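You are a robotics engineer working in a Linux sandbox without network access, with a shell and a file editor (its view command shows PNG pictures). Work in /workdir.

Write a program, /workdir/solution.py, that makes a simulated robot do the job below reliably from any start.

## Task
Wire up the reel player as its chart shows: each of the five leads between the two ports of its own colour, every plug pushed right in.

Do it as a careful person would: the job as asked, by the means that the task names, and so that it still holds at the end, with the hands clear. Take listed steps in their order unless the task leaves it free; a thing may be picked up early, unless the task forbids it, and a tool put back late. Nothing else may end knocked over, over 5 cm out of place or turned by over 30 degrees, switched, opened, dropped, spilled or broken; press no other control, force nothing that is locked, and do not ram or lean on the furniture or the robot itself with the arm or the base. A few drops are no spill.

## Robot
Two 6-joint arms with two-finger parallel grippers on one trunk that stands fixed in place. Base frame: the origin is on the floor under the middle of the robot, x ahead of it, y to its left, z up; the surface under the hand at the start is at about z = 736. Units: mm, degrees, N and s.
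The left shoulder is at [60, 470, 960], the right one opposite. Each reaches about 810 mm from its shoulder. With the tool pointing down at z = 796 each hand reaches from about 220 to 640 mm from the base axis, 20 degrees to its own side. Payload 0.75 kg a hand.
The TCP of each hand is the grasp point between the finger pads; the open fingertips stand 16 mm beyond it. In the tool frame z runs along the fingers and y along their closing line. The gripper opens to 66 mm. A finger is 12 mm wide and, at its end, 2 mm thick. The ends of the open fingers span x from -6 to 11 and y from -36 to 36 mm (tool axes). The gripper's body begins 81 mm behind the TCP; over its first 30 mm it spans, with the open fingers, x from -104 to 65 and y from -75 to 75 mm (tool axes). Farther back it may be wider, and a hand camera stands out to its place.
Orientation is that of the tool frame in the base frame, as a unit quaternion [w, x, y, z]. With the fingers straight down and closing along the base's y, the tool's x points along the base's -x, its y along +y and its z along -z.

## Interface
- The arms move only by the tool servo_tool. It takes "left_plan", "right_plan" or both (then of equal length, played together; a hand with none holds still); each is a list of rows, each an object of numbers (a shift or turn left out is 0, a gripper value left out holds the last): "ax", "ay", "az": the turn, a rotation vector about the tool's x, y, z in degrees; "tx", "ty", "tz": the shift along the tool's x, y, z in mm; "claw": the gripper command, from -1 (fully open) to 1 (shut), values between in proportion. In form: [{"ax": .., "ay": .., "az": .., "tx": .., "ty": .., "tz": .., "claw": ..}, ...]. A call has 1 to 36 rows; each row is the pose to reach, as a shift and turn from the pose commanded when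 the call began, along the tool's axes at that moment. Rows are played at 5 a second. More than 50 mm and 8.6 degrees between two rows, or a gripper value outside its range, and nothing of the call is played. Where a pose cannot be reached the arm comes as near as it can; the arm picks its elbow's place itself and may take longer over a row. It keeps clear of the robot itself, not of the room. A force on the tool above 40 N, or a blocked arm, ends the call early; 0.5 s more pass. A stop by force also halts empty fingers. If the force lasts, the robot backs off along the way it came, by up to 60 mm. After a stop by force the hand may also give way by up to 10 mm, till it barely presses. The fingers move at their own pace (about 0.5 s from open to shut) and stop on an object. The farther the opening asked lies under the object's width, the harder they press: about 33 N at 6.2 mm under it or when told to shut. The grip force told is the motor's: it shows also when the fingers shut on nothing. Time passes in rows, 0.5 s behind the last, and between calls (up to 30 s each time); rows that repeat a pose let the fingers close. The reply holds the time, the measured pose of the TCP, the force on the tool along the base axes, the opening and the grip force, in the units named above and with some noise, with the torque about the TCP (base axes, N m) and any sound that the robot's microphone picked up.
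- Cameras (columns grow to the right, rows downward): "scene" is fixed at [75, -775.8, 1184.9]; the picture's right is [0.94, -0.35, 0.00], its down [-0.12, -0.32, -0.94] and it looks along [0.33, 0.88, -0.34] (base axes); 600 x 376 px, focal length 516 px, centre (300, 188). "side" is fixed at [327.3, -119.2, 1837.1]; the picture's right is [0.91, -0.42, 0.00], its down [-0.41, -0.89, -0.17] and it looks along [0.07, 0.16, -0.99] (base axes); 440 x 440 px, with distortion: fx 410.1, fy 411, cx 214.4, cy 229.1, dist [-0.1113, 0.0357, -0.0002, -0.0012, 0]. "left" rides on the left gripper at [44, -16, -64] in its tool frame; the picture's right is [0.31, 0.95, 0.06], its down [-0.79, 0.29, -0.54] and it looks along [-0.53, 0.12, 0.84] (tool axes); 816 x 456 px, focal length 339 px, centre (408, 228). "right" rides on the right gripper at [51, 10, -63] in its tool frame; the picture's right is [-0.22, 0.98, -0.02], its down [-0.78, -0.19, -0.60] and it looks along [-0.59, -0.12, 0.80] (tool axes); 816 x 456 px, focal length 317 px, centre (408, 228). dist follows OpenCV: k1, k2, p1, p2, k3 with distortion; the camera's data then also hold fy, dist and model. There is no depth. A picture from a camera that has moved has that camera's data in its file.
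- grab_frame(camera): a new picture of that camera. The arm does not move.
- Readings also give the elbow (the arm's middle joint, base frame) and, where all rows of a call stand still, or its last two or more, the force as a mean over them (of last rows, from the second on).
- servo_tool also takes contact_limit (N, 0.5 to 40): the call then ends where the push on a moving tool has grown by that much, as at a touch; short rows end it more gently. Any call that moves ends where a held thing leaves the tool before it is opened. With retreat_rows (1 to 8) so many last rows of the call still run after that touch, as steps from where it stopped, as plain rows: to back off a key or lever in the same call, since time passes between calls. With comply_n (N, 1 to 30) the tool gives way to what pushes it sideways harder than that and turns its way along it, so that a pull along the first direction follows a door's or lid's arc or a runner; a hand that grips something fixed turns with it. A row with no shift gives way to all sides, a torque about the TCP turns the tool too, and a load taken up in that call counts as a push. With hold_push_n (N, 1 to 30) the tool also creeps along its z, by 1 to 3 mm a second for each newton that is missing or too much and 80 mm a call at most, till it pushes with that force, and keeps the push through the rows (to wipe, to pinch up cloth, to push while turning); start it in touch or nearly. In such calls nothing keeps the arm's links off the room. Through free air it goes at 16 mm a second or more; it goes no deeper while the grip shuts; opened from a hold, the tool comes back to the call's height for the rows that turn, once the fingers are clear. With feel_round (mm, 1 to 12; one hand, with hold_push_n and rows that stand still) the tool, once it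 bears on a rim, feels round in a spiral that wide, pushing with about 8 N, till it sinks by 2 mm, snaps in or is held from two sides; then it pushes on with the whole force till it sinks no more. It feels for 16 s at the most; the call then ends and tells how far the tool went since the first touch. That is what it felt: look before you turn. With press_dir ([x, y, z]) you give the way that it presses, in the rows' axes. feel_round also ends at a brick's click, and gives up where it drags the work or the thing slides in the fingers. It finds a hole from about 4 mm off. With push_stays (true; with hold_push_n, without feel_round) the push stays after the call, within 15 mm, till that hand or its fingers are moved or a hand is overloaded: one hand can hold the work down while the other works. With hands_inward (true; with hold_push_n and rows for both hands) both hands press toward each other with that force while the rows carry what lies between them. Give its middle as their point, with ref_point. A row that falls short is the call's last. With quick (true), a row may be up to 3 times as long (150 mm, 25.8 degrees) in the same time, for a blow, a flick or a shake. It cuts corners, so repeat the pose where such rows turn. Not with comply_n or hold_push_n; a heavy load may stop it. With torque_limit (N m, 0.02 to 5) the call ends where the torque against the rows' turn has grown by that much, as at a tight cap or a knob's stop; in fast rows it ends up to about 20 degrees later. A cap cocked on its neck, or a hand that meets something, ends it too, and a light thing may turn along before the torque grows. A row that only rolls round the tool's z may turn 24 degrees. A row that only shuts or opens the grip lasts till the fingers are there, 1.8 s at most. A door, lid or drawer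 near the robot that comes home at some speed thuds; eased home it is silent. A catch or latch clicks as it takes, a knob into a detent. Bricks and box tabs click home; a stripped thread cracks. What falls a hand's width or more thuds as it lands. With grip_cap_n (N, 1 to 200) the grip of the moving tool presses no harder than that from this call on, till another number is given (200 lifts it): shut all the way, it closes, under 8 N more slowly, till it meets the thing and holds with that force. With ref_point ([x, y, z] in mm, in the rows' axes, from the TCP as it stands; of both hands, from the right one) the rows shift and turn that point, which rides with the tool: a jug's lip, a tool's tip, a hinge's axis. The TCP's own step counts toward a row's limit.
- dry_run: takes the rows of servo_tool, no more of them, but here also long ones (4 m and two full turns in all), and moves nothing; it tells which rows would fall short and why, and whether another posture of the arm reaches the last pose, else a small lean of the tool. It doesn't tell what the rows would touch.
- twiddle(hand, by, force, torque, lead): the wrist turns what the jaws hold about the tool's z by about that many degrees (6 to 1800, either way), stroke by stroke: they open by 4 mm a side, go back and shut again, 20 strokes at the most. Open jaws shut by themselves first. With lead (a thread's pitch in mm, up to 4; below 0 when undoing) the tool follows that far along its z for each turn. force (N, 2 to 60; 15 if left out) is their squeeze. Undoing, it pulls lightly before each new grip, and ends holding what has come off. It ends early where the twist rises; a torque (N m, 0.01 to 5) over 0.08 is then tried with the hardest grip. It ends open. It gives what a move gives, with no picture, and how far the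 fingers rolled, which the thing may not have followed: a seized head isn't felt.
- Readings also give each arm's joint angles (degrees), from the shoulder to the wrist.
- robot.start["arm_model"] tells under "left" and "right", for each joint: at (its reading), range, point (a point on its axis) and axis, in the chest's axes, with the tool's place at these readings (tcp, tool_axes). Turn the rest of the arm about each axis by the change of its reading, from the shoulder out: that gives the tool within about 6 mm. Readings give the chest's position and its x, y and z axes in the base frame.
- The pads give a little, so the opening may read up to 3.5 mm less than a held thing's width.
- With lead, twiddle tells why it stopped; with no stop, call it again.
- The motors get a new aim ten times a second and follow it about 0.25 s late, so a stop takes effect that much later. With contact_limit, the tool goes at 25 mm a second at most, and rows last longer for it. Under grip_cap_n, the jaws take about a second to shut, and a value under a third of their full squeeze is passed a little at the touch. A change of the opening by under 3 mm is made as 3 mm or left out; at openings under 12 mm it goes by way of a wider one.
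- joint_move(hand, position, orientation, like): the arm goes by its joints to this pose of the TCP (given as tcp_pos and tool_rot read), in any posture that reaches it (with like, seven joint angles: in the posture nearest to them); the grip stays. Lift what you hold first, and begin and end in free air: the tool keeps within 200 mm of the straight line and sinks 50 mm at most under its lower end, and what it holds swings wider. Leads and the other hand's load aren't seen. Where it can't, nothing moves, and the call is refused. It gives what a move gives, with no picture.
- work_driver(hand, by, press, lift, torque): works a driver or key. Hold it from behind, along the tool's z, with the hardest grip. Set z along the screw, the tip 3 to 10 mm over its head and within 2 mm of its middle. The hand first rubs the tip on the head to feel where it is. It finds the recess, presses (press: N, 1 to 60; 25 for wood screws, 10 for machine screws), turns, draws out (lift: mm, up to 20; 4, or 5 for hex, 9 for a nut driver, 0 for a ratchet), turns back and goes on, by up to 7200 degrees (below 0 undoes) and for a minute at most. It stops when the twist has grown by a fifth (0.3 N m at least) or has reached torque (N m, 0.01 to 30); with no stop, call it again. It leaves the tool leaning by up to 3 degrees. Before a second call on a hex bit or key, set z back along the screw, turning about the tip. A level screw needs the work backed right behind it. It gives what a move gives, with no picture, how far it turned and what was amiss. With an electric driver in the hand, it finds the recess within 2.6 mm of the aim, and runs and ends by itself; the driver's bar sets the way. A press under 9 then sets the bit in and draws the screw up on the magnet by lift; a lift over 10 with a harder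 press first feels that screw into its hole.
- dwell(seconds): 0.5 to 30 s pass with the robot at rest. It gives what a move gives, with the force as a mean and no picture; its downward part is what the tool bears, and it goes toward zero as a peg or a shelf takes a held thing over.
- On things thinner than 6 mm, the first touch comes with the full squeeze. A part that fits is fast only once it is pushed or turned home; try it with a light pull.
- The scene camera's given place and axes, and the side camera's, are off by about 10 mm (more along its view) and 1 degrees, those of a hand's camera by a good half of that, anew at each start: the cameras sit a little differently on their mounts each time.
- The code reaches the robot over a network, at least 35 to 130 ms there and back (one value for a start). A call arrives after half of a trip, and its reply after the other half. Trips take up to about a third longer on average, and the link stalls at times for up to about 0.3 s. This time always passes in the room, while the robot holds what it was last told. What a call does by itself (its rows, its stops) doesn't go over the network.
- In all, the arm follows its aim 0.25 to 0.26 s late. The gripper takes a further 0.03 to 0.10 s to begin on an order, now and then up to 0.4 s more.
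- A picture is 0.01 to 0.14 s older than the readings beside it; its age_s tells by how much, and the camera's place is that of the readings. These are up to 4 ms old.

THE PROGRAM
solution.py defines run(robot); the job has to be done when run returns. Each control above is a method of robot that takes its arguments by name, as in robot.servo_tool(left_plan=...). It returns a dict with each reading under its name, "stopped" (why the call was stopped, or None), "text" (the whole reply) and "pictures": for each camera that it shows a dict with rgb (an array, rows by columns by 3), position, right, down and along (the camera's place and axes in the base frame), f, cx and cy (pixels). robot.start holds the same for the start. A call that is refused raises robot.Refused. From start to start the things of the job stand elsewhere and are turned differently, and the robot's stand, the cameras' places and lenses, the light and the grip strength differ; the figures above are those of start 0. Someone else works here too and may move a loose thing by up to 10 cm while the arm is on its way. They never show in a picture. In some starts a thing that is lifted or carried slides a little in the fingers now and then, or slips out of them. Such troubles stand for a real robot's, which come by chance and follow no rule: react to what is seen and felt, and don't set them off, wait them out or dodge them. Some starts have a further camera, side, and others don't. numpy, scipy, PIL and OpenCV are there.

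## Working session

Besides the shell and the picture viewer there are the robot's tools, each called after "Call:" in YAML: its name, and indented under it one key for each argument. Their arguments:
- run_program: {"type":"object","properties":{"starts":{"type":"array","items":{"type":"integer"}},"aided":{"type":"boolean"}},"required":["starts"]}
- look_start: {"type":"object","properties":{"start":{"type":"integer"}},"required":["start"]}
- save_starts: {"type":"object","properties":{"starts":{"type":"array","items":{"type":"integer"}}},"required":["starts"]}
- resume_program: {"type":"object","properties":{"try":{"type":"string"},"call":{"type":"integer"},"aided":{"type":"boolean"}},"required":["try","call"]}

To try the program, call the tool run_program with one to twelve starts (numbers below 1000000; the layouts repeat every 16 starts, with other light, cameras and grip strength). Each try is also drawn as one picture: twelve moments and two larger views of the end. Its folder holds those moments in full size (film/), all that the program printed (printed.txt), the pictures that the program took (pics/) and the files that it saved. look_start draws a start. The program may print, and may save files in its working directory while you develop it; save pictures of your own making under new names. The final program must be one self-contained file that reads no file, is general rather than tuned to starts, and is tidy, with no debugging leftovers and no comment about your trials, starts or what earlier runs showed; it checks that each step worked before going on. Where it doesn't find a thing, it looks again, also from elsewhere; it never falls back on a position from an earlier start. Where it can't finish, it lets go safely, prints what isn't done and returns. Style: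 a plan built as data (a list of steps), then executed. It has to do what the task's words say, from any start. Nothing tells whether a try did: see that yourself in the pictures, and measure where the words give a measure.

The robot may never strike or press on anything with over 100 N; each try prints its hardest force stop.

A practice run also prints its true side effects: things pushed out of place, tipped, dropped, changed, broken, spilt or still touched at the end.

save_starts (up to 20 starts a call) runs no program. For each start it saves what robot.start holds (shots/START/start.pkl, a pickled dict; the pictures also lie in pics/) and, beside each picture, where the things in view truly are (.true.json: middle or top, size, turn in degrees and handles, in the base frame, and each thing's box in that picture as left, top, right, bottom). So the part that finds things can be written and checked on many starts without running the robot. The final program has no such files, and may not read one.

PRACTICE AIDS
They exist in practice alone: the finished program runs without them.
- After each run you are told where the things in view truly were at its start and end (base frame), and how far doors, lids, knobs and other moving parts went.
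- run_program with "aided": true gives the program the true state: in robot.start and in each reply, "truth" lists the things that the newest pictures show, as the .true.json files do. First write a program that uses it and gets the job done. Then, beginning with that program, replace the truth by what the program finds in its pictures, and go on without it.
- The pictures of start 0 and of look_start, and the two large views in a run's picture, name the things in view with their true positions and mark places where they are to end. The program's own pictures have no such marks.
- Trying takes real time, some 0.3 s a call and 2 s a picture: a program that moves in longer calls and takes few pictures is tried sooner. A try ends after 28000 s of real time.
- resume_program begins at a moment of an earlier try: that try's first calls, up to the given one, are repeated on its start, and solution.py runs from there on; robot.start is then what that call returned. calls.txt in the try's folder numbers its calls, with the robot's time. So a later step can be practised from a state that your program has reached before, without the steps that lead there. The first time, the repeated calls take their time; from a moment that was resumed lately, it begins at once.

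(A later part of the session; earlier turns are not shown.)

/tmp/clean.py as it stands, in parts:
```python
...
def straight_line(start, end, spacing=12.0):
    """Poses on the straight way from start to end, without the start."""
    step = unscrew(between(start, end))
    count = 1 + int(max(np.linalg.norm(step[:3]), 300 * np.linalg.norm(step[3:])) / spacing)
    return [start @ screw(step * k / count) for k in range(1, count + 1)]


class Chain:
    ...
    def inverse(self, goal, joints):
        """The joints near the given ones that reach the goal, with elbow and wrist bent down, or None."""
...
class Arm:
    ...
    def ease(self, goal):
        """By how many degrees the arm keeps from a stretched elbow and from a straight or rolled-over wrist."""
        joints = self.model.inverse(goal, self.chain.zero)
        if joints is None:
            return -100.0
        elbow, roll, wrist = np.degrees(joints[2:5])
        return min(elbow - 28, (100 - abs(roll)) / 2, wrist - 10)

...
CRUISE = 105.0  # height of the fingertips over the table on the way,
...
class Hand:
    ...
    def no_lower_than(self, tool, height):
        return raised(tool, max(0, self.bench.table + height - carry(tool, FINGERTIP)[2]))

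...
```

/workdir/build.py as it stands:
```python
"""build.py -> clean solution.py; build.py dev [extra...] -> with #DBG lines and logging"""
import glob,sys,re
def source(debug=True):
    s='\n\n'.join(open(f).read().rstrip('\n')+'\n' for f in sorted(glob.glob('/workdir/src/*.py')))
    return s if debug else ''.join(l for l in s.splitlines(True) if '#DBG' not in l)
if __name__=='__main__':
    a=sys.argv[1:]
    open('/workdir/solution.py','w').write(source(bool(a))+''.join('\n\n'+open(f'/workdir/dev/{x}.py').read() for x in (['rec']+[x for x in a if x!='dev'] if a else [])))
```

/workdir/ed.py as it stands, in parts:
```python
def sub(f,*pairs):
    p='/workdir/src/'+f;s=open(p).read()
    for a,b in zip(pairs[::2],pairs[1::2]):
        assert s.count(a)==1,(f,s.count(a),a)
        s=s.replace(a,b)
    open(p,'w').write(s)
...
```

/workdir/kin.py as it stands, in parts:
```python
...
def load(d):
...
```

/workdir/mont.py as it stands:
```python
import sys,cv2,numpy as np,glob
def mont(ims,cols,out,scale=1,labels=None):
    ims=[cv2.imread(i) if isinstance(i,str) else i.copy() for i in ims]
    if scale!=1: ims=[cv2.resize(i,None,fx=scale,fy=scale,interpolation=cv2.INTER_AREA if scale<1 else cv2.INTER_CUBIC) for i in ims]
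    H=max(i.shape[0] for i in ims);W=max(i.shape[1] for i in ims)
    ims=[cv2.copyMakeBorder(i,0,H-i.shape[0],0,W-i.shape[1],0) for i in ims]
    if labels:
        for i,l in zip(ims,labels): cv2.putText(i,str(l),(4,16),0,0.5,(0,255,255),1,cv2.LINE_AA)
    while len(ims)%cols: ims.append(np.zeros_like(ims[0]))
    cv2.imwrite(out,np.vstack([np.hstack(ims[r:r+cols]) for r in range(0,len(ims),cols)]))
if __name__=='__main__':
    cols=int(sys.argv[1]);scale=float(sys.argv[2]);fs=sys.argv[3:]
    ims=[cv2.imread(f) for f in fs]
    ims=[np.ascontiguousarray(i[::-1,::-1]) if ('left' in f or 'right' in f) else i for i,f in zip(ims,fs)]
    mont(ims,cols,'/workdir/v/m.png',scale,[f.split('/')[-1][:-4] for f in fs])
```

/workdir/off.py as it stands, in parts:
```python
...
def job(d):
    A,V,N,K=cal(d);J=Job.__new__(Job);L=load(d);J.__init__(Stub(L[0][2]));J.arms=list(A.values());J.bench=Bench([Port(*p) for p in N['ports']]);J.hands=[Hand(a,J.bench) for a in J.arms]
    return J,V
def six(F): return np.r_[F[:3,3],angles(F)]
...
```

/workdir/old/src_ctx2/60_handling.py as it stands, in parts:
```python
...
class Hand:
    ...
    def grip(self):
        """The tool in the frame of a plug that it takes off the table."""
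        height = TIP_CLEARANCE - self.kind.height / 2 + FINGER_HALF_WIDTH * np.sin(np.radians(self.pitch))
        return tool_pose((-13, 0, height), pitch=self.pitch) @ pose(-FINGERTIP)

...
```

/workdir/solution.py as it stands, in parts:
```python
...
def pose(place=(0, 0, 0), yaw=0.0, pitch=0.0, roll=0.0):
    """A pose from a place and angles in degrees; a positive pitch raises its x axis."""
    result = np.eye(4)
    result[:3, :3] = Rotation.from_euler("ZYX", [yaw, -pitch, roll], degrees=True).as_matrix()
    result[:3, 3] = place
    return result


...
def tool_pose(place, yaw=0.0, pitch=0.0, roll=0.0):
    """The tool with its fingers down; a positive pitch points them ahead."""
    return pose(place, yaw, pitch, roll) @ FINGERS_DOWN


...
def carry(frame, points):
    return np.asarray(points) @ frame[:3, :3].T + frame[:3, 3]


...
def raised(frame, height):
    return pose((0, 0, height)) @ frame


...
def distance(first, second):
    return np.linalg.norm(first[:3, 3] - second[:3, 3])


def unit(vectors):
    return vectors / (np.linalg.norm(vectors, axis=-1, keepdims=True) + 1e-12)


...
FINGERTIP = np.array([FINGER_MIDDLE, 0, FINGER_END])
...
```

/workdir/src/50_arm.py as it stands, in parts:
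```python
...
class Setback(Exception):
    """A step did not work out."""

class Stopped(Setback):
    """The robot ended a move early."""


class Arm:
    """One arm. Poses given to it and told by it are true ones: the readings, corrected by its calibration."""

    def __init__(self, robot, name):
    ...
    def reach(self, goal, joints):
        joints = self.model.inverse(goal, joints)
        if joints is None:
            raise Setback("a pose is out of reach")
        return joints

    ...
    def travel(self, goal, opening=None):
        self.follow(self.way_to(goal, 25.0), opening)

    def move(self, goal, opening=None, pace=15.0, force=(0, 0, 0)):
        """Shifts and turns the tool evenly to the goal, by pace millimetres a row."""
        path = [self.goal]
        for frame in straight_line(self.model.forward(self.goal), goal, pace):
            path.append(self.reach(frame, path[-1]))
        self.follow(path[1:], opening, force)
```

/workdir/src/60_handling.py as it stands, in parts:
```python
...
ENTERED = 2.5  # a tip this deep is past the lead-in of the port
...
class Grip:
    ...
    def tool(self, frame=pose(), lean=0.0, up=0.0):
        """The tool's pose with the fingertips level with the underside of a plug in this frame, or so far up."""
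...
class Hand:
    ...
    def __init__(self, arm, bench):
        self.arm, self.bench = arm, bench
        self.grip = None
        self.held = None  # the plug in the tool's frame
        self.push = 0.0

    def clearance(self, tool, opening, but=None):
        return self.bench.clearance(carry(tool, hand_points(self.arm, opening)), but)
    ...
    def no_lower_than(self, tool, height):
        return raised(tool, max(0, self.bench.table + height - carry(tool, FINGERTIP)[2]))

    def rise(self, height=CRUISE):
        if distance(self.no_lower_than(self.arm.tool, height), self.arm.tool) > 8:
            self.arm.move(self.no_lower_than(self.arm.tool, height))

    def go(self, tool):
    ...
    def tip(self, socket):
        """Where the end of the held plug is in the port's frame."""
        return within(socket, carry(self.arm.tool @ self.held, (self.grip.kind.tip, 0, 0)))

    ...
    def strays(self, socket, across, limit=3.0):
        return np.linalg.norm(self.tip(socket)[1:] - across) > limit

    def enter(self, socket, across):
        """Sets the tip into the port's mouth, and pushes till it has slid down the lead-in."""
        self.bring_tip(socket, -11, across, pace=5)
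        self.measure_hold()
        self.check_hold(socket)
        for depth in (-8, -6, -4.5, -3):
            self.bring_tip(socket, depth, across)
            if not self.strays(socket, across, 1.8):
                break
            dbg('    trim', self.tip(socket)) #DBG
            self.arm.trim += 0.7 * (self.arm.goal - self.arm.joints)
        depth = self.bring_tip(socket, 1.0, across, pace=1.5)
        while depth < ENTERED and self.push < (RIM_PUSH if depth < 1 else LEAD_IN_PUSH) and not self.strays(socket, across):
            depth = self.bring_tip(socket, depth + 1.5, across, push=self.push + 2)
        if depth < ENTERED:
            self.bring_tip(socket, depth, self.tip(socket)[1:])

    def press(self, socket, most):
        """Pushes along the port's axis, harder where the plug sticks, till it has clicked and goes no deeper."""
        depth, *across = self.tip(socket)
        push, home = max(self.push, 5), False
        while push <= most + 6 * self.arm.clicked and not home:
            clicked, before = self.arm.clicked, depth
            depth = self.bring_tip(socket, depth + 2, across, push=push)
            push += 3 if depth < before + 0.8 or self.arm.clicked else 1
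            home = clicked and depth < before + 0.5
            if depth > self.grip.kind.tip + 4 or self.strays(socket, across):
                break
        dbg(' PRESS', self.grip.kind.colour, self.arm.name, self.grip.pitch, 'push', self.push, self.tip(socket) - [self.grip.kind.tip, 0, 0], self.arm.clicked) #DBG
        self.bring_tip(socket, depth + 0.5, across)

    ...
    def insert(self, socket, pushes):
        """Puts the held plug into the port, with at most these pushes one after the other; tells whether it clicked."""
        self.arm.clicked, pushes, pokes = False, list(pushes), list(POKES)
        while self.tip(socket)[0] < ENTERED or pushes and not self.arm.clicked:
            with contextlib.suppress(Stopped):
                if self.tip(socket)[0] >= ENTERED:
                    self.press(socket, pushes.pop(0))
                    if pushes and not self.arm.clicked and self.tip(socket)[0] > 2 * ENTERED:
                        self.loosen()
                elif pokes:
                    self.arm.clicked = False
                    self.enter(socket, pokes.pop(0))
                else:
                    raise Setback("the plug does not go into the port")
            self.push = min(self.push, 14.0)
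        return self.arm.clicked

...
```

```bash
cd /workdir && cat off.py; cat src/10_geometry.py | sed -n 75,151p; cat dev/*.py | head -80
```

```text
"""offline access: everything of src/ plus logs of tries"""
import build,sys,pickle,json,glob,time
open('/workdir/_lib.py','w').write(build.source())
import _lib
from _lib import *
from kin import load
from mont import mont
np.set_printoptions(precision=2,suppress=True,linewidth=200)
_lib.dbg=print
class Stub:
    def __init__(s,st): s.start=st
def views(d):
    L=load(d);r=Stub(L[1][1].get('start',L[0][2]));A={h:Arm(r,h) for h in('left','right')};V=[];n=0
    for name,kw,o in L:
        n+=name not in('note','start')
        if 'left_tcp_pos' in o:
            for a in A.values(): a.read(o)
        if name=='grab_frame' and kw['camera'] in A:
            p=dict(o['pictures'][kw['camera']]);p['rgb']=cv2.imread(o['file'])[...,::-1].copy();V.append(View(A[kw['camera']],p));V[-1].truth=o.get('truth');V[-1].n=n
    return A,V
def bgr(v,g=.75): return np.ascontiguousarray((255*(v.rgb[...,::-1]/255)**g).astype('u1'))
def crop(v,px,size=120,z=3,c=None,col=(0,255,0)):
    c=np.round((px.min(0)+px.max(0))/2 if c is None else c)-size//2
    im=cv2.warpAffine(bgr(v),np.array([[z,0,-c[0]*z],[0,z,-c[1]*z]],float),(int(size*z),int(size*z)),flags=cv2.INTER_CUBIC)
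    for p in px: cv2.circle(im,tuple(np.round((p-c)*z*16).astype(int).tolist()),8,col,-1,cv2.LINE_AA,4)
    return np.ascontiguousarray(im[::-1,::-1])
def cal(d):
    A,V=views(d);N={}
    for n,k,o in load(d):
        if n=='note' and 'cal' in k: N=k
    for a,(c,m,t) in zip(A.values(),N['cal']): a.correction,a.mount,a.tint,a.model=c,m,t,a.chain.corrected(c)
    return A,{v.n:v for v in V},N,{c:PlugKind(c,N['scale']) for c in COLOURS}
def overlay(v,K,F,size=130,z=3,held=False):
    T=F if held else between(v.tool,F);P=K.outline(v,T)[0];C=between(v.arm.mount,T)
    return crop(v,v.pixels(carry(C,P)),size,z,c=v.pixels(carry(C,(-14,0,0))))
def job(d):
    A,V,N,K=cal(d);J=Job.__new__(Job);L=load(d);J.__init__(Stub(L[0][2]));J.arms=list(A.values());J.bench=Bench([Port(*p) for p in N['ports']]);J.hands=[Hand(a,J.bench) for a in J.arms]
    return J,V
def six(F): return np.r_[F[:3,3],angles(F)]
_lib.six=six
def brief(b,ms): return ' '.join('(%.0f %.0f %.0f | %.2f %.2f)'%(*six(between(b.row,m.frame))[[0,1,3]],m.support,m.visible) for m in ms)
_lib.brief=brief
def unit(vectors):
    return vectors / (np.linalg.norm(vectors, axis=-1, keepdims=True) + 1e-12)


def lattice(*marks):
    return np.stack(np.meshgrid(*marks, indexing="ij"), axis=-1)


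def softened(errors, tolerance):
    """Errors in a form whose squares grow only slowly beyond the tolerance, so that outliers don't rule a fit."""
    return np.sign(errors) * tolerance * np.sqrt(np.log1p((errors / tolerance) ** 2))


def pose_from_axes(place, axes):
    left, _, right = np.linalg.svd(np.transpose(axes))
    result = pose(place)
    result[:3, :3] = left @ right
    return result


def straight_line(start, end, spacing=12.0):
    """Poses on the straight way from start to end, without the start."""
    step = unscrew(between(start, end))
    count = 1 + int(max(np.linalg.norm(step[:3]), 300 * np.linalg.norm(step[3:])) / spacing)
    return [start @ screw(step * k / count) for k in range(1, count + 1)]


class Chain:
    """The kinematics of one arm."""

    def __init__(self, model, chest):
        self.moving = [k for k, (low, high) in enumerate(model["range"]) if high > low]
        self.zero = np.radians(model["at"])[self.moving]
        self.limits = np.radians(model["range"])[self.moving]
        self.points = np.array(model["point"])[self.moving] + chest
        self.axes = unit(np.array(model["axis"])[self.moving])
        self.tool = pose_from_axes(np.add(model["tcp"], chest), model["tool_axes"])
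        self.root = np.eye(4)
        self.hinges = np.zeros((6, 4, 4))
        self.hinges[:, :3, :3] = np.cross(np.eye(3), self.axes[:, None])
        self.hinges[:, :3, 3] = np.cross(self.points, self.axes)

    def corrected(self, correction):
        """The chain with offsets on its six readings, and with a shift and turn of its tool and of its shoulder."""
        chain = copy.copy(self)
        chain.zero, chain.tool = self.zero - correction[:6], self.tool @ screw(correction[6:12])
        chain.root = pose(self.points[0]) @ screw(correction[12:]) @ pose(-self.points[0])
        return chain

    def links(self, joints):
        turn = (joints - self.zero)[..., None, None]
        steps = np.eye(4) + np.sin(turn) * self.hinges + (1 - np.cos(turn)) * (self.hinges @ self.hinges)
        return list(itertools.accumulate(np.moveaxis(steps, -3, 0), np.matmul, initial=self.root))[1:]

    def forward(self, joints):
        return self.links(joints)[-1] @ self.tool

    def jacobian(self, joints):
        links = self.links(joints)
        tcp = carry(links[-1], self.tool[:3, 3])
        axes = np.array([link[:3, :3] @ axis for link, axis in zip(links, self.axes)])
        arms = np.array([tcp - carry(link, point) for link, point in zip(links, self.points)])
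        return np.hstack([np.cross(axes, arms), axes]).T

    def inverse(self, goal, joints):
        """The joints near the given ones that reach the goal, with elbow and wrist bent down, or None."""
        joints = joints.copy()
        for _ in range(30):
            tool = self.forward(joints)
            error = (unscrew(between(tool, goal)).reshape(2, 3) @ tool[:3, :3].T).ravel()
            step = np.linalg.lstsq(self.jacobian(joints), error, rcond=None)[0]
            joints += step / max(1.0, abs(step).max() / 0.4)
            joints[[2, 4]] = np.maximum(joints[[2, 4]], 0.03)
            if abs(step).max() < 1e-4:
                joints[[3, 5]] = (joints[[3, 5]] + np.pi) % (2 * np.pi) - np.pi
                return joints if np.all((joints > self.limits[:, 0]) & (joints < self.limits[:, 1])) else None
        return None
def run(robot):
    robot=Rec(robot)
    arms=[Arm(robot,h) for h in('left','right')]
    def P(a,x,y,z,yaw,pitch,roll): return tool_pose((x,a.side*y,z),a.side*yaw,pitch,a.side*roll)
    for a in arms: a.swing(P(a,330,330,1000,0,0,0));robot.grab_frame(camera=a.name)
    for a in arms:
        for p in [(350,260,930,10,15,0),(380,250,890,-30,25,-15),(370,170,900,25,35,15),(400,110,880,20,40,-20),(370,130,960,-5,5,0),(400,60,880,-30,35,15),(400,0,880,-10,45,0),(420,120,850,0,45,0),(420,270,860,10,25,10)]:
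            a.swing(P(a,*p),rest=2);robot.grab_frame(camera=a.name)
            dbg(np.degrees(a.joints-a.goal),a.tool[:3,3]-P(a,*p)[:3,3])
        a.swing(P(a,340,150,830,0,0,0),rest=2);robot.grab_frame(camera=a.name)
        for w in (44,22,12): a.play([a.aim]*4,w);robot.grab_frame(camera=a.name)
        a.swing(P(a,400,60,880,0,35,0),66)
        for k in range(14):
            g=P(a,420+2*k,60,880,0,35,0);a.move(g)
            dbg('line',np.degrees(a.joints-a.goal),a.tool[:3,3]-g[:3,3],a.force)
        a.swing(P(a,330,330,1000,0,0,0))
def run(robot):
    robot=Rec(robot);arms,ports,V=setup(robot);T=tplugs(V)
    for c in COLOURS:
        t=min([t for t in T if c in t['name']],key=lambda t:abs(t['centre'][0]-410)+abs(t['centre'][1])/10)
        a=arms[t['centre'][1]<0];F=pose(t['centre'],t['yaw']+90);low=t['foot_top_z'][0]-t['centre'][2]+1.5
        pitch=20 if abs(F[1,3])>250 else 35
        G=F@grip(pitch,low);dbg(c,t,a.name)
        a.swing(raised(G,110),66,rest=2);look(a)
        for dy,p,r,h in((0,0,0,15),(45,35,0,25),(-45,35,0,25),(0,pitch,25,35),(0,pitch,-25,35)):
            g=raised(F@pose(yaw=dy,roll=r)@grip(p,low),h)
            q=a.model.inverse(g,a.goal)
            if q is None or q[2]<.6 or q[4]<.3: dbg('skip',dy,r);continue
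            a.move(g,rest=2);look(a)
        a.move(raised(G,25),36,rest=2);look(a)
        a.move(raised(G,4),36,pace=8,rest=1);dbg('err',within(F,a.tool[:3,3])-within(F,G[:3,3]),a.force)
        a.trim+=a.goal-a.joints
        a.move(G,36,pace=8,rest=1);dbg('err',within(F,a.tool[:3,3])-within(F,G[:3,3]),a.force);look(a)
        a.play([a.aim]*3,0);dbg('shut',a.opening,a.squeeze,within(F,a.tool[:3,3])-within(F,G[:3,3]),a.force);look(a)
        a.move(raised(G,45),rest=2);v=look(a);dbg('up',a.opening,[x for x in v.truth if x['name']==t['name']],a.reply['text'][-200:])
        robot.grab_frame(camera='scene')
        a.move(raised(G,2),rest=1);a.play([a.aim]*3,36);a.trim*=0
        a.move(raised(G,110));a.swing(P(a,330,330,1000,0,0,0),66)
def run(robot):
    robot=Rec(robot);arms=[Arm(robot,h) for h in('left','right')];rng=np.random.default_rng(0)
    for a in arms: a.swing(P(a,330,330,1000,0,0,0))
    for a,p in zip(arms,((480,60,870,0,38,0),(480,260,870,0,20,0))):
        G0=P(a,*p);a.swing(G0,rest=2)
        for nm,pat in(('alt10',np.linspace(2,.5,10)*(-1)**np.arange(10)),('dbl12',np.repeat(np.linspace(1.6,.5,6)*(-1)**np.arange(6),2)),('alt20',np.linspace(2,.7,20)*(-1)**np.arange(20)),('dbl24',np.repeat(np.linspace(1.8,.5,12)*(-1)**np.arange(12),2)),('push',None)):
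            for t in range(3):
                G=pose(rng.normal(size=3)*8)@G0;a.trim*=0;a.move(G,rest=1);E=[np.linalg.norm(a.tool[:3,3]-G[:3,3])];lead=SAG+STICK*a.heading;hd=a.heading.copy()
                for it in range(4 if pat is not None else 9):
                    if pat is not None:
                        a.play([a.chain.forward(a.goal+SAG+a.trim+STICK*w) for w in np.r_[pat,0]]);a.trim+=(a.goal-a.joints)*(1 if it==0 else .7)
                    else:
                        e=a.goal-a.joints;m=abs(e)>np.radians(.03);lead=lead+m*(e+(np.sign(e)!=np.sign(hd))*np.sign(e)*STICK*1.2);hd=np.where(m,np.sign(e),hd);a.play([a.chain.forward(a.goal+lead)])
                    E.append(np.linalg.norm(a.tool[:3,3]-G[:3,3]))
                e=np.degrees(a.joints-a.goal);q=a.tool[:3,3];a.read(robot.dwell(seconds=2));d1=np.linalg.norm(a.tool[:3,3]-q);a.play([a.aim]*3)
                dbg(nm,np.array(E),e,'dwell %.2f still %.2f'%(d1,np.linalg.norm(a.tool[:3,3]-q)))
        a.swing(P(a,330,330,1000,0,0,0))
def run(robot):
    robot=Rec(robot);arms,ports,V=setup(robot);k=np.linalg.norm(ports[2].frame[:3,3]-ports[6].frame[:3,3])/176;table=ports[4].frame[2,3]-38.5*k
    kinds={c:PlugKind(c,k) for c in COLOURS};L=survey(arms,kinds,table);dbg(k,{c:[six(f)[[0,1,3]] for f in L[c]] for c in L})
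    for c,pi,side in(('yellow',1,1),('green',8,-1),('red',9,-1),('blue',7,-1),('white',2,-1)):
        K=kinds[c];port=ports[pi];F=max(L[c],key=lambda f:side*f[1,3])
        a,pitch=max(itertools.product(arms,range(15,51,5)),key=lambda x:min(ease(x[0],f@grip(K,x[1])) for f in(F,port.frame))-abs(x[1]-25)/5);g=grip(K,pitch);dbg(c,a.name,pitch,'tip',K.tip)
        H=pick(a,K,F,pitch);H=sight(a,K,port,H,g);Hi=np.linalg.inv(H);tip=carry(H,[K.tip,0,0])
        def at(d): return port.frame@pose((d-K.tip,0,0))@Hi
        def rep(t): dbg(' ',t,within(port.frame,carry(a.tool,tip)),angles(between(port.frame,a.tool@H)),a.force@port.frame[:3,:3],extra(a.reply))
        a.move(at(-14),pace=8);a.move(at(-8),pace=3);a.trim+=.7*(a.goal-a.joints);a.move(at(-4),pace=3);a.trim+=.5*(a.goal-a.joints);rep(-4)
        try:
            for d in(-1,2,6,10,14,18,22,26):
                a.move(at(d),pace=2);rep(d)
                if 'click' in a.reply['text'] or d-within(port.frame,carry(a.tool,tip))[0]>11: break
        except Setback as e: rep(e)
        v=look(a);m=K.fit([v],H,(2,.3,2,12 if K.round else 1,4,.5),True);dbg(' held',six(g@m.frame),m.support)
        a.goal=a.joints.copy();a.heading*=0;a.trim*=0;a.follow([a.goal]);a.play([a.aim]*3,K.width+14);look(a)
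        a.move(port.frame@pose((-15,0,30))@Hi,rest=2);look(a);a.move(port.frame@pose((-40,0,110))@Hi);a.swing(P(a,330,330,1000,0,0,0),66)
def run(robot):
    robot=Rec(robot);arms=[Arm(robot,h) for h in('left','right')]
    np.set_printoptions(formatter={'float':lambda x:'%.2f'%x})
    for a in arms: a.swing(a.mirrored(*PARKED))
    a=arms[0];G=a.mirrored(470,70,870,0,38,0);a.swing(G)
    for i in range(3): a.move(pose((-8,0,0))@G);a.move(G)
    C=a.chain.forward(a.joints+SAG);a.play([C]*3)
```

```bash
cd /workdir && cat > d27.py <<'E'
from off import *
d=glob.glob('runs/022_start36*')[0]
J,V=job(d)
for h in J.hands:
    a=h.arm
    print(a.name,six(a.tool),np.degrees(a.joints),np.degrees(a.chain.limits).T,a.ease(a.tool))
    g=h.no_lower_than(a.tool,CRUISE);print(six(g),a.ease(g))
    q=a.joints
    for f in straight_line(a.tool,g,15):
        q=a.model.inverse(f,q);print(None if q is None else np.degrees(q))
        if q is None: break
E
OPENBLAS_NUM_THREADS=1 python3 d27.py
```

```text
left [ 482.78   40.06  819.85 -123.74    9.99  179.85] [41.31 65.17 27.66 12.15 86.74 96.78] [[-175. -104.    2. -175. -105. -175.]
 [ 175.   70.  178.  175.  126.  175.]] -0.34182281531935743
[ 482.78   40.06  866.51 -123.74    9.99  179.85] -100.0
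[41.31 64.92 25.94 12.13 88.69 97.12]
[41.32 64.98 23.59 12.13 90.94 97.51]
[41.33 65.59 20.14 12.14 93.74 97.99]
None
right [ 330.   -330.03 1000.11 -179.82   -0.26 -179.87] [ 27.58  -8.98 111.25  -0.63  78.77  29.61] [[-175. -104.    2. -175. -105. -175.]
 [ 175.   70.  178.  175.  126.  175.]] 49.68697328578882
[ 330.   -330.03 1000.11 -179.82   -0.26 -179.87] 49.68697328578882
[ 27.58  -8.98 111.25  -0.63  78.77  29.61]
```

```bash
cd /workdir && ./lg 022_start27 470 640
```

```text
[473 628s]  port 2 [0.1 0.5 0.2]
[478 634s]  plug [0.4 -0.2 0.6 0.1 0.9 -0.2] 0.94 0.90
[481 637s]  plug [-0.1 0.0 0.0 -0.0 -0.6 -0.8] 0.93 0.90
[484 639s]  plug [-0.3 0.0 -0.1 -0.2 -0.9 -0.3] 0.90 0.91
[484 639s]  lies [-122.9 -108.1 4.7 26.7 -0.8 0.9]
[484 639s]  grip right 20 -13 18 14 -15
[494 654s]  astride [2.7 1.4 2.0] [4.0 4.0 7.0] [0.3 -0.2 -0.4 -0.1 0.6 -1.1] 0.91
[496 661s]  shut 11.5 -0.8 [-4.0 0.0 -3.4 0.0 -1.2 -0.9]
[501 666s]  held [-2.8 -1.4 -0.9 -0.6 -0.5 -29.3] 0.81 0.61 
[508 674s]  held [-2.9 -1.6 -1.4 -0.8 -1.2 -23.6] 0.68 0.69 
[511 677s]  held [-2.9 -1.5 -1.4 -0.7 -1.1 -24.7] 0.68 0.68 
[513 680s]     0.0 [-0.3 -0.8 -0.8] [-0.3 -0.1] [-12  -9   2] 
[514 681s]     2.0 [1.7 -1.2 -0.2] [-0.2 -0.2] [-14  -9   3] 
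[515 682s]     4.0 [2.2 -0.3 -0.3] [0.1 -0.2] [-14  -6   3] 
[516 683s]     6.0 [13.4 -4.2 11.0] [-1.2 0.8] [-8 -3  6] 
[517 685s]     6.0 [15.1 -4.4 11.7] [-0.1 -0.1] [-17  -8   2] 
[518 686s]     7.0 [15.5 -4.2 11.4] [-0.3 -0.3] [-19  -9   2] 
[519 686s]     10.0 [15.8 -4.1 11.0] [-0.3 -0.4] [-26 -11   4] 
[520 687s]     13.0 [16.0 -4.1 11.0] [-0.5 -0.4] [-24  -7   3] 
[521 688s]     16.0 [16.1 -4.1 10.9] [-0.6 -0.4] [-30 -10   4] 
[522 689s]     19.0 [16.2 -4.2 10.8] [-0.7 -0.4] [-33 -10   2] 
[523 690s]     22.0 [16.6 -3.8 11.0] [-0.7 -0.4] [-27  -6   2] 
[523 690s]  PRESS red right 20 push 22.0 [3.1 -3.8 11.0] False
[524 691s]     0.0 [14.9 -2.3 11.0] [-0.1 -0.3] [3 2 1] 
[528 696s]     10.0 [15.8 -2.2 10.6] [-0.1 -0.4] [-25 -11   3] 
[529 697s]     11.0 [15.9 -2.2 10.5] [-0.4 -0.5] [-28 -13   3] 
[530 697s]     14.0 [16.1 -2.2 10.3] [-0.4 -0.6] [-32 -12   4] 
[531 698s]     17.0 [16.1 -2.1 10.5] [-0.2 -0.5] [-22  -3   2] 
[532 699s]     20.0 [16.3 -2.2 10.4] [-0.5 -0.4] [-28  -8   3] 
[533 700s]     23.0 [16.3 -2.1 10.4] [-0.4 -0.5] [-35 -13   0] 
[534 701s]     26.0 [16.5 -2.0 10.5] [-0.6 -0.4] [-32 -12  -1] 
[534 701s]  PRESS red right 20 push 26.0 [3.0 -2.0 10.5] False
[535 702s]     0.0 [14.9 -0.3 10.1] [-0.0 -0.2] [5 4 0] 
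[539 707s]     10.0 [15.5 0.4 10.5] [-0.3 -0.2] [-20  -7   1] 
[540 708s]     11.0 [15.8 0.6 10.2] [-0.0 -0.3] [-26 -11   2] 
[541 708s]     14.0 [16.1 0.4 10.2] [-0.3 -0.3] [-25  -7   0] 
[542 709s]     17.0 [16.2 0.7 10.3] [-0.0 -0.3] [-27  -7   2] 
[543 710s]     20.0 [16.4 0.7 10.3] [-0.7 -0.5] [-27  -7   0] 
[544 711s]  STOPPED stopped in row 1 (right hand): the force on the tool passed its limit at 40 N (the reading
[555 723s]  seated red right [-6.1 0.2 -0.1 1.5 1.0 -3.6] 0.59 0.80 [0.1 0.4 0.3]
[559 729s]  astride [0.7 1.1 0.9] [0.0 0.0 5.0] [0.1 -0.4 -0.7 -0.8 0.3 2.7] 0.81
[560 731s]  shut 10.5 -1.8 [-0.6 0.0 -1.0 0.0 1.1 -0.8]
[561 732s]     5 [7.8 0.2 -0.6] [0.1 -0.1] [-19 -13   5] 
[562 733s]     8 [8.9 0.4 -0.7] [-0.1 -0.3] [-13  -4   5] 
[563 734s]     9 [9.1 0.3 -0.8] [-0.1 -0.2] [-23 -14   5] 
[564 735s]     12 [10.2 0.1 -0.8] [-0.1 -0.2] [-23 -10   4] 
[565 736s]     13 [12.0 0.0 -0.7] [0.4 -0.1] [-23 -10   3] click
[566 736s]     16 [13.5 -0.4 -0.8] [-0.1 0.0] [-24  -8   3] click
[567 737s]     19 [13.9 -0.3 -0.8] [-0.3 -0.1] [-35 -15   6] click
[567 737s]  PRESS red right 35 push 19 [0.3 -0.3 -0.8] True
[568 738s]     0.0 [13.5 -0.1 -0.2] [-0.3 -0.2] [-17 -17   8] click
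[577 748s]  seated red right [-0.4 0.1 -0.1 -0.3 0.3 -14.1] 0.91 0.95 [-0.5 0.5 0.7]
[577 748s] STEP 0 plug the white lea
[582 757s]  spot (-105 -34 -30 | 0.89 1.00) (-101 73 -27 | 0.68 0.89)
[589 768s]  port 2 [0.1 -0.2 -0.3]
[594 774s]  plug [-0.3 -0.2 0.9 0.6 0.5 3.7] 0.72 0.77
[597 777s]  plug [-0.0 -0.1 0.2 -0.2 -0.1 -0.5] 0.75 0.87
[600 780s]  plug [-0.0 -0.0 -0.0 -0.1 -0.2 0.1] 0.77 0.87
[600 780s]  lies [-101.2 72.6 5.9 -26.6 -0.1 0.5]
[600 780s]  grip left 15 -13 0 14 -2
[609 794s]  astride [5.8 4.0 1.4] [-3.0 6.0 5.0] [-0.5 0.2 0.6 -0.3 -0.7 -0.4] 0.74
[609 794s] SETBACK something keeps the fingers from the plug
[612 798s] STEP 0 plug the white lea
[616 803s]  spot (-105 -34 -30 | 0.87 1.00) (-136 88 161 | 0.66 0.70) (-9 10 -1 | 0.55 0.68)
[619 809s] SETBACK neither the plug nor its cable can be reached
[619 809s] STEP 0 plug the white lea
[622 812s]  spot (-105 -34 -30 | 0.93 1.00) (-100 74 -27 | 0.75 0.88)
[629 823s]  port 2 [-0.1 -0.3 0.3]
[634 829s]  plug [-0.7 -0.2 1.3 0.6 0.7 4.3] 0.69 0.79
[637 832s]  plug [-0.2 -0.1 0.3 -0.1 -0.4 0.4] 0.73 0.87
[640 835s]  plug [-0.1 -0.0 0.0 0.0 -0.5 0.2] 0.76 0.87
[640 835s]  lies [-100.9 74.1 6.4 -26.2 -0.6 -0.1]
[640 835s]  grip left 15 -13 0 14 -2
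```

```bash
cd /workdir && ./lg 022_start35 140 170; ./lg 022_start46 575 660; grep -n "left the tool" runs/022_start46*/dbg.txt | cut -c1-250
```

```text
[146 243s]  port 2 [-0.6 0.1 0.3]
[151 250s]  plug [-0.3 -1.5 0.7 -0.2 0.5 -9.6] 0.94 1.00
[156 256s]  plug [-0.5 0.1 0.5 -0.3 -2.3 -0.9] 0.82 1.00
[159 259s]  plug [-0.1 0.3 -0.1 0.3 -0.3 1.1] 0.72 1.00
[159 259s]  lies [-90.8 59.6 4.7 -33.5 -1.9 1.1]
[159 259s]  grip right 15 -13 0 4 -37
[161 262s] SETBACK a pose is out of reach
[161 262s] STEP 4 plug the blue lead
[165 273s]  spot (-128 -2 -34 | 0.93 1.00) (-89 60 -33 | 0.92 1.00)
[168 277s]  RELAY drag left 5 -34 28
[578 735s]  astride [1.4 1.3 2.8] [-3.0 -1.0 18.0] [-0.4 -0.1 1.2 0.3 1.9 -8.5] 0.84
[580 738s]  shut 10.4 -1.6 [-2.8 0.0 -3.4 0.0 -1.1 -3.8]
[585 743s]  held [-0.4 -0.5 -5.0 0.3 -0.4 0.6] 0.70 0.77 
[592 751s]  held [-0.3 -0.6 -4.5 0.4 2.2 -3.9] 0.79 0.84 
[595 754s]  held [-0.4 -0.6 -4.1 0.6 3.1 -2.9] 0.84 0.77 
[597 757s]     0.0 [-0.9 -0.5 -0.7] [-0.1 -0.3] [-9 -2  2] 
[598 758s]     2.0 [1.5 -0.7 0.4] [0.0 -0.1] [-7 -2  2] 
[599 759s]     4.0 [2.7 -0.5 -0.2] [-0.2 -0.1] [-12  -3   2] 
[600 760s]     5 [3.5 -0.3 -0.4] [0.2 -0.1] [-11  -1   1] 
[601 760s]     6 [4.9 -0.3 -0.6] [0.2 0.1] [-13  -2  -1] 
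[602 761s]     7 [5.8 -0.6 -0.6] [0.1 -0.1] [-16  -3   0] 
[603 762s]     8 [6.5 -0.4 -0.9] [-0.1 -0.3] [-16  -2   0] 
[604 763s]     11 [7.5 -0.7 -0.6] [0.1 -0.1] [-17  -2  -1] 
[605 764s]     12 [8.3 -0.6 -0.4] [0.2 0.0] [-21  -3  -1] 
[606 764s]     15 [8.3 -0.7 -0.5] [0.2 -0.3] [-23  -2  -2] 
[607 765s]     18 [8.5 -0.8 -0.5] [0.0 -0.2] [-26  -2   2] 
[608 766s]     21 [8.5 -0.8 -0.5] [-0.1 -0.2] [-29  -3  -1] 
[608 766s]  PRESS red right 10 push 21 [-4.7 -0.8 -0.5] False
[609 767s]     0.0 [8.5 -0.6 -0.7] [-0.1 -0.2] [0 1 2] 
[613 772s]     10.0 [8.9 -0.3 1.0] [0.0 -0.2] [-19  -2   4] 
[614 773s]  STOPPED stopped in row 1 (right hand): the held thing left the tool; the commanded pose is now the
[617 776s]     13.0 [17.8 -2.4 7.8] [0.4 0.3] [-27  -4   3] 
[617 776s]  PRESS red right 10 push 13.0 [4.6 -2.4 7.8] False
[618 776s]     0.0 [17.3 -2.3 7.4] [0.2 -0.2] [-9 -2  3] 
[627 786s]  seated red right [-6.5 0.0 0.1 -2.5 0.6 -5.7] 0.73 1.00 [0.0 -0.0 -0.3]
[631 791s]  astride [0.6 0.2 0.1] [3.0 1.0 4.0] [-0.4 0.7 0.0 0.9 0.2 -2.9] 0.71
[632 792s]  shut 10.4 -1.6 [-0.2 0.0 0.5 -0.0 0.6 -8.7]
[633 794s]     5 [7.2 -0.2 0.2] [-0.2 -0.0] [-16  -3   4] 
[634 795s]     6 [7.6 -0.2 0.2] [0.0 -0.0] [-17  -3   3] 
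[635 796s]     9 [8.0 -0.2 -0.1] [0.2 -0.2] [-17  -2   1] 
[636 797s]     12 [9.3 -0.0 0.3] [0.2 -0.1] [-15  -1  -1] 
[637 798s]     13 [10.7 -0.1 0.9] [0.2 0.1] [-20  -2   0] 
[638 798s]     14 [13.0 0.2 1.4] [0.4 0.3] [-22  -2  -1] click
[639 799s]     17 [13.1 0.0 1.2] [0.1 -0.3] [-30  -4   1] click
[639 799s]  PRESS red right 10 push 17 [-0.2 0.0 1.2] True
[640 800s]     0.0 [13.2 0.1 0.5] [-0.3 -0.2] [2 2 7] click
[649 808s]  seated red right [0.2 -0.0 -0.1 -0.2 -0.7 -8.6] 0.74 1.00 [-0.1 0.1 -0.3]
[649 808s] STEP 5 plug the green lea
[653 814s]  spot (-11 -148 -12 | 0.91 1.00)
[660 823s]  port 2 [-0.0 0.1 0.0]
208:[614 773s]  STOPPED stopped in row 1 (right hand): the held thing left the tool; the commanded pose is now the
```

```bash
cd /workdir && cat > d28.py <<'E'
import sys,glob
from kin import load
d=glob.glob('runs/%s*'%sys.argv[1])[0];a,b=map(int,sys.argv[2:4]);n=0;out=[]
for name,kw,o in load(d):
    n+=name not in('note','start')
    if a<=n<=b and 'left_width' in o: out.append('%d:%.1f'%(n,o[sys.argv[4]+'_width']))
print(*out)
E
python3 d28.py 022_start27 494 546 right; python3 d28.py 022_start46 578 620 right; grep -h astride runs/02[12]*/dbg.txt | awk '{gsub(/[\[\]]/,""); printf "%.0f\n",$6}' | sort -n | uniq -c
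```

```text
495:26.0 496:11.5 497:11.5 498:11.5 499:11.5 500:11.5 502:11.5 503:11.5 504:11.5 505:11.5 506:11.5 507:11.5 509:11.5 510:11.5 512:11.5 513:11.2 514:11.2 515:11.2 516:2.5 517:2.5 518:2.5 519:2.5 520:2.5 521:2.5 522:2.5 523:2.5 524:2.5 525:2.5 526:16.2 527:2.8 528:2.8 529:2.8 530:2.8 531:2.8 532:2.8 533:2.8 534:3.0 535:2.8 536:2.5 537:16.5 538:2.5 539:2.5 540:2.5 541:2.5 542:2.5 543:2.5 544:2.5 545:2.5 546:2.5
579:26.2 580:10.4 581:10.4 582:10.4 583:10.4 584:10.4 586:10.4 587:10.4 588:10.4 589:10.4 590:10.4 591:10.4 593:10.4 594:10.4 596:10.4 597:10.4 598:10.4 599:10.4 600:10.4 601:10.4 602:10.4 603:10.4 604:10.4 605:10.4 606:10.4 607:10.4 608:10.4 609:10.4 610:10.4 611:16.4 612:6.9 613:6.9 614:0.0 615:0.0 616:0.0 617:0.0 618:0.0 619:0.0 620:26.0
      5 -2
     10 -1
     21 -0
     83 0
    124 1
     23 2
      6 3
      1 10
      1 11
```

```bash
cd /workdir && cp -r src old/src_022 && cat ed.py && cat > e.py <<'E'
from ed import *
sub('50_arm.py','''class Stopped(Setback):
    """The robot ended a move early."""
''','''class Stopped(Setback):
    """The robot ended a move early."""


class OutOfReach(Setback):
    """The arm can't take a pose."""
''','raise Setback("a pose is out of reach")','raise OutOfReach("a pose is out of reach")')
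sub('60_handling.py','''        return raised(tool, max(0, self.bench.table + height - carry(tool, FINGERTIP)[2]))

    def rise(self, height=CRUISE):
        if distance(self.no_lower_than(self.arm.tool, height), self.arm.tool) > 8:
            self.arm.move(self.no_lower_than(self.arm.tool, height))
''','''        """The pose raised till the fingertips are so high, and drawn toward the shoulder if the arm is too short."""
        above = raised(tool, max(0, self.bench.table + height - carry(tool, FINGERTIP)[2]))
        inward = unit((self.arm.chain.points[0] - above[:3, 3]) * [1, 1, 0])
        nearer = (pose(way * inward) @ above for way in range(0, 60, 3))
        return next((choice for choice in nearer if self.arm.ease(choice) > -7), above)

    def rise(self, height=CRUISE):
        above = self.no_lower_than(self.arm.tool, height)
        if above[2, 3] > self.arm.tool[2, 3] + 8:
            try:
                self.arm.move(above)
            except OutOfReach:
                self.arm.travel(self.no_lower_than(tool_pose(above[:3, 3], pitch=25), height))
''',
'''        self.push = 0.0

    def clearance''','''        self.push = self.span = 0.0

    def clearance''',
'''            if depth > self.grip.kind.tip + 4 or self.strays(socket, across):''',
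'''            if depth > self.grip.kind.tip + 4 or self.strays(socket, across) or self.slid_off():''',
'''    def enter(self, socket, across):''','''    def slid_off(self):
        return self.arm.opening < self.span - 3

    def enter(self, socket, across):''',
'''        while self.tip(socket)[0] < ENTERED or pushes and not self.arm.clicked:''',
'''        self.span = min(self.arm.opening, self.grip.kind.width - 1)
        while not self.slid_off() and (self.tip(socket)[0] < ENTERED or pushes and not self.arm.clicked):''')
E
python3 e.py && python3 build.py && python3 names.py solution.py && OPENBLAS_NUM_THREADS=1 python3 d27.py
```

```text
def sub(f,*pairs):
    p='/workdir/src/'+f;s=open(p).read()
    for a,b in zip(pairs[::2],pairs[1::2]):
        assert s.count(a)==1,(f,s.count(a),a)
        s=s.replace(a,b)
    open(p,'w').write(s)
def block(f,start,end,new):
    p='/workdir/src/'+f;s=open(p).read();assert s.count(start)==1,(f,start);i=s.index(start);j=s.index(end,i+1) if end else len(s)
    open(p,'w').write(s[:i]+new+s[j:])
undefined set()
unused {'run'}
attrs set only {'force'}
long [(346, 122), (492, 122), (602, 121), (627, 122), (784, 124), (827, 125), (1083, 123), (1092, 126), (1141, 123), (1203, 123), (1326, 124), (1406, 126)]
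left [ 482.78   40.06  819.85 -123.74    9.99  179.85] [41.31 65.17 27.66 12.15 86.74 96.78] [[-175. -104.    2. -175. -105. -175.]
 [ 175.   70.  178.  175.  126.  175.]] -0.34182281531935743
[ 480.68   42.2   866.51 -123.74    9.99  179.85] -5.528983098324808
[41.31 64.38 27.01 12.14 88.17 97.03]
[41.31 63.77 26.   12.13 89.77 97.3 ]
[41.31 63.38 24.54 12.13 91.59 97.61]
[41.32 63.3  22.47 12.14 93.71 97.97]
right [ 330.   -330.03 1000.11 -179.82   -0.26 -179.87] [ 27.58  -8.98 111.25  -0.63  78.77  29.61] [[-175. -104.    2. -175. -105. -175.]
 [ 175.   70.  178.  175.  126.  175.]] 49.68697328578882
[ 330.   -330.03 1000.11 -179.82   -0.26 -179.87] 49.68697328578882
[ 27.58  -8.98 111.25  -0.63  78.77  29.61]
```

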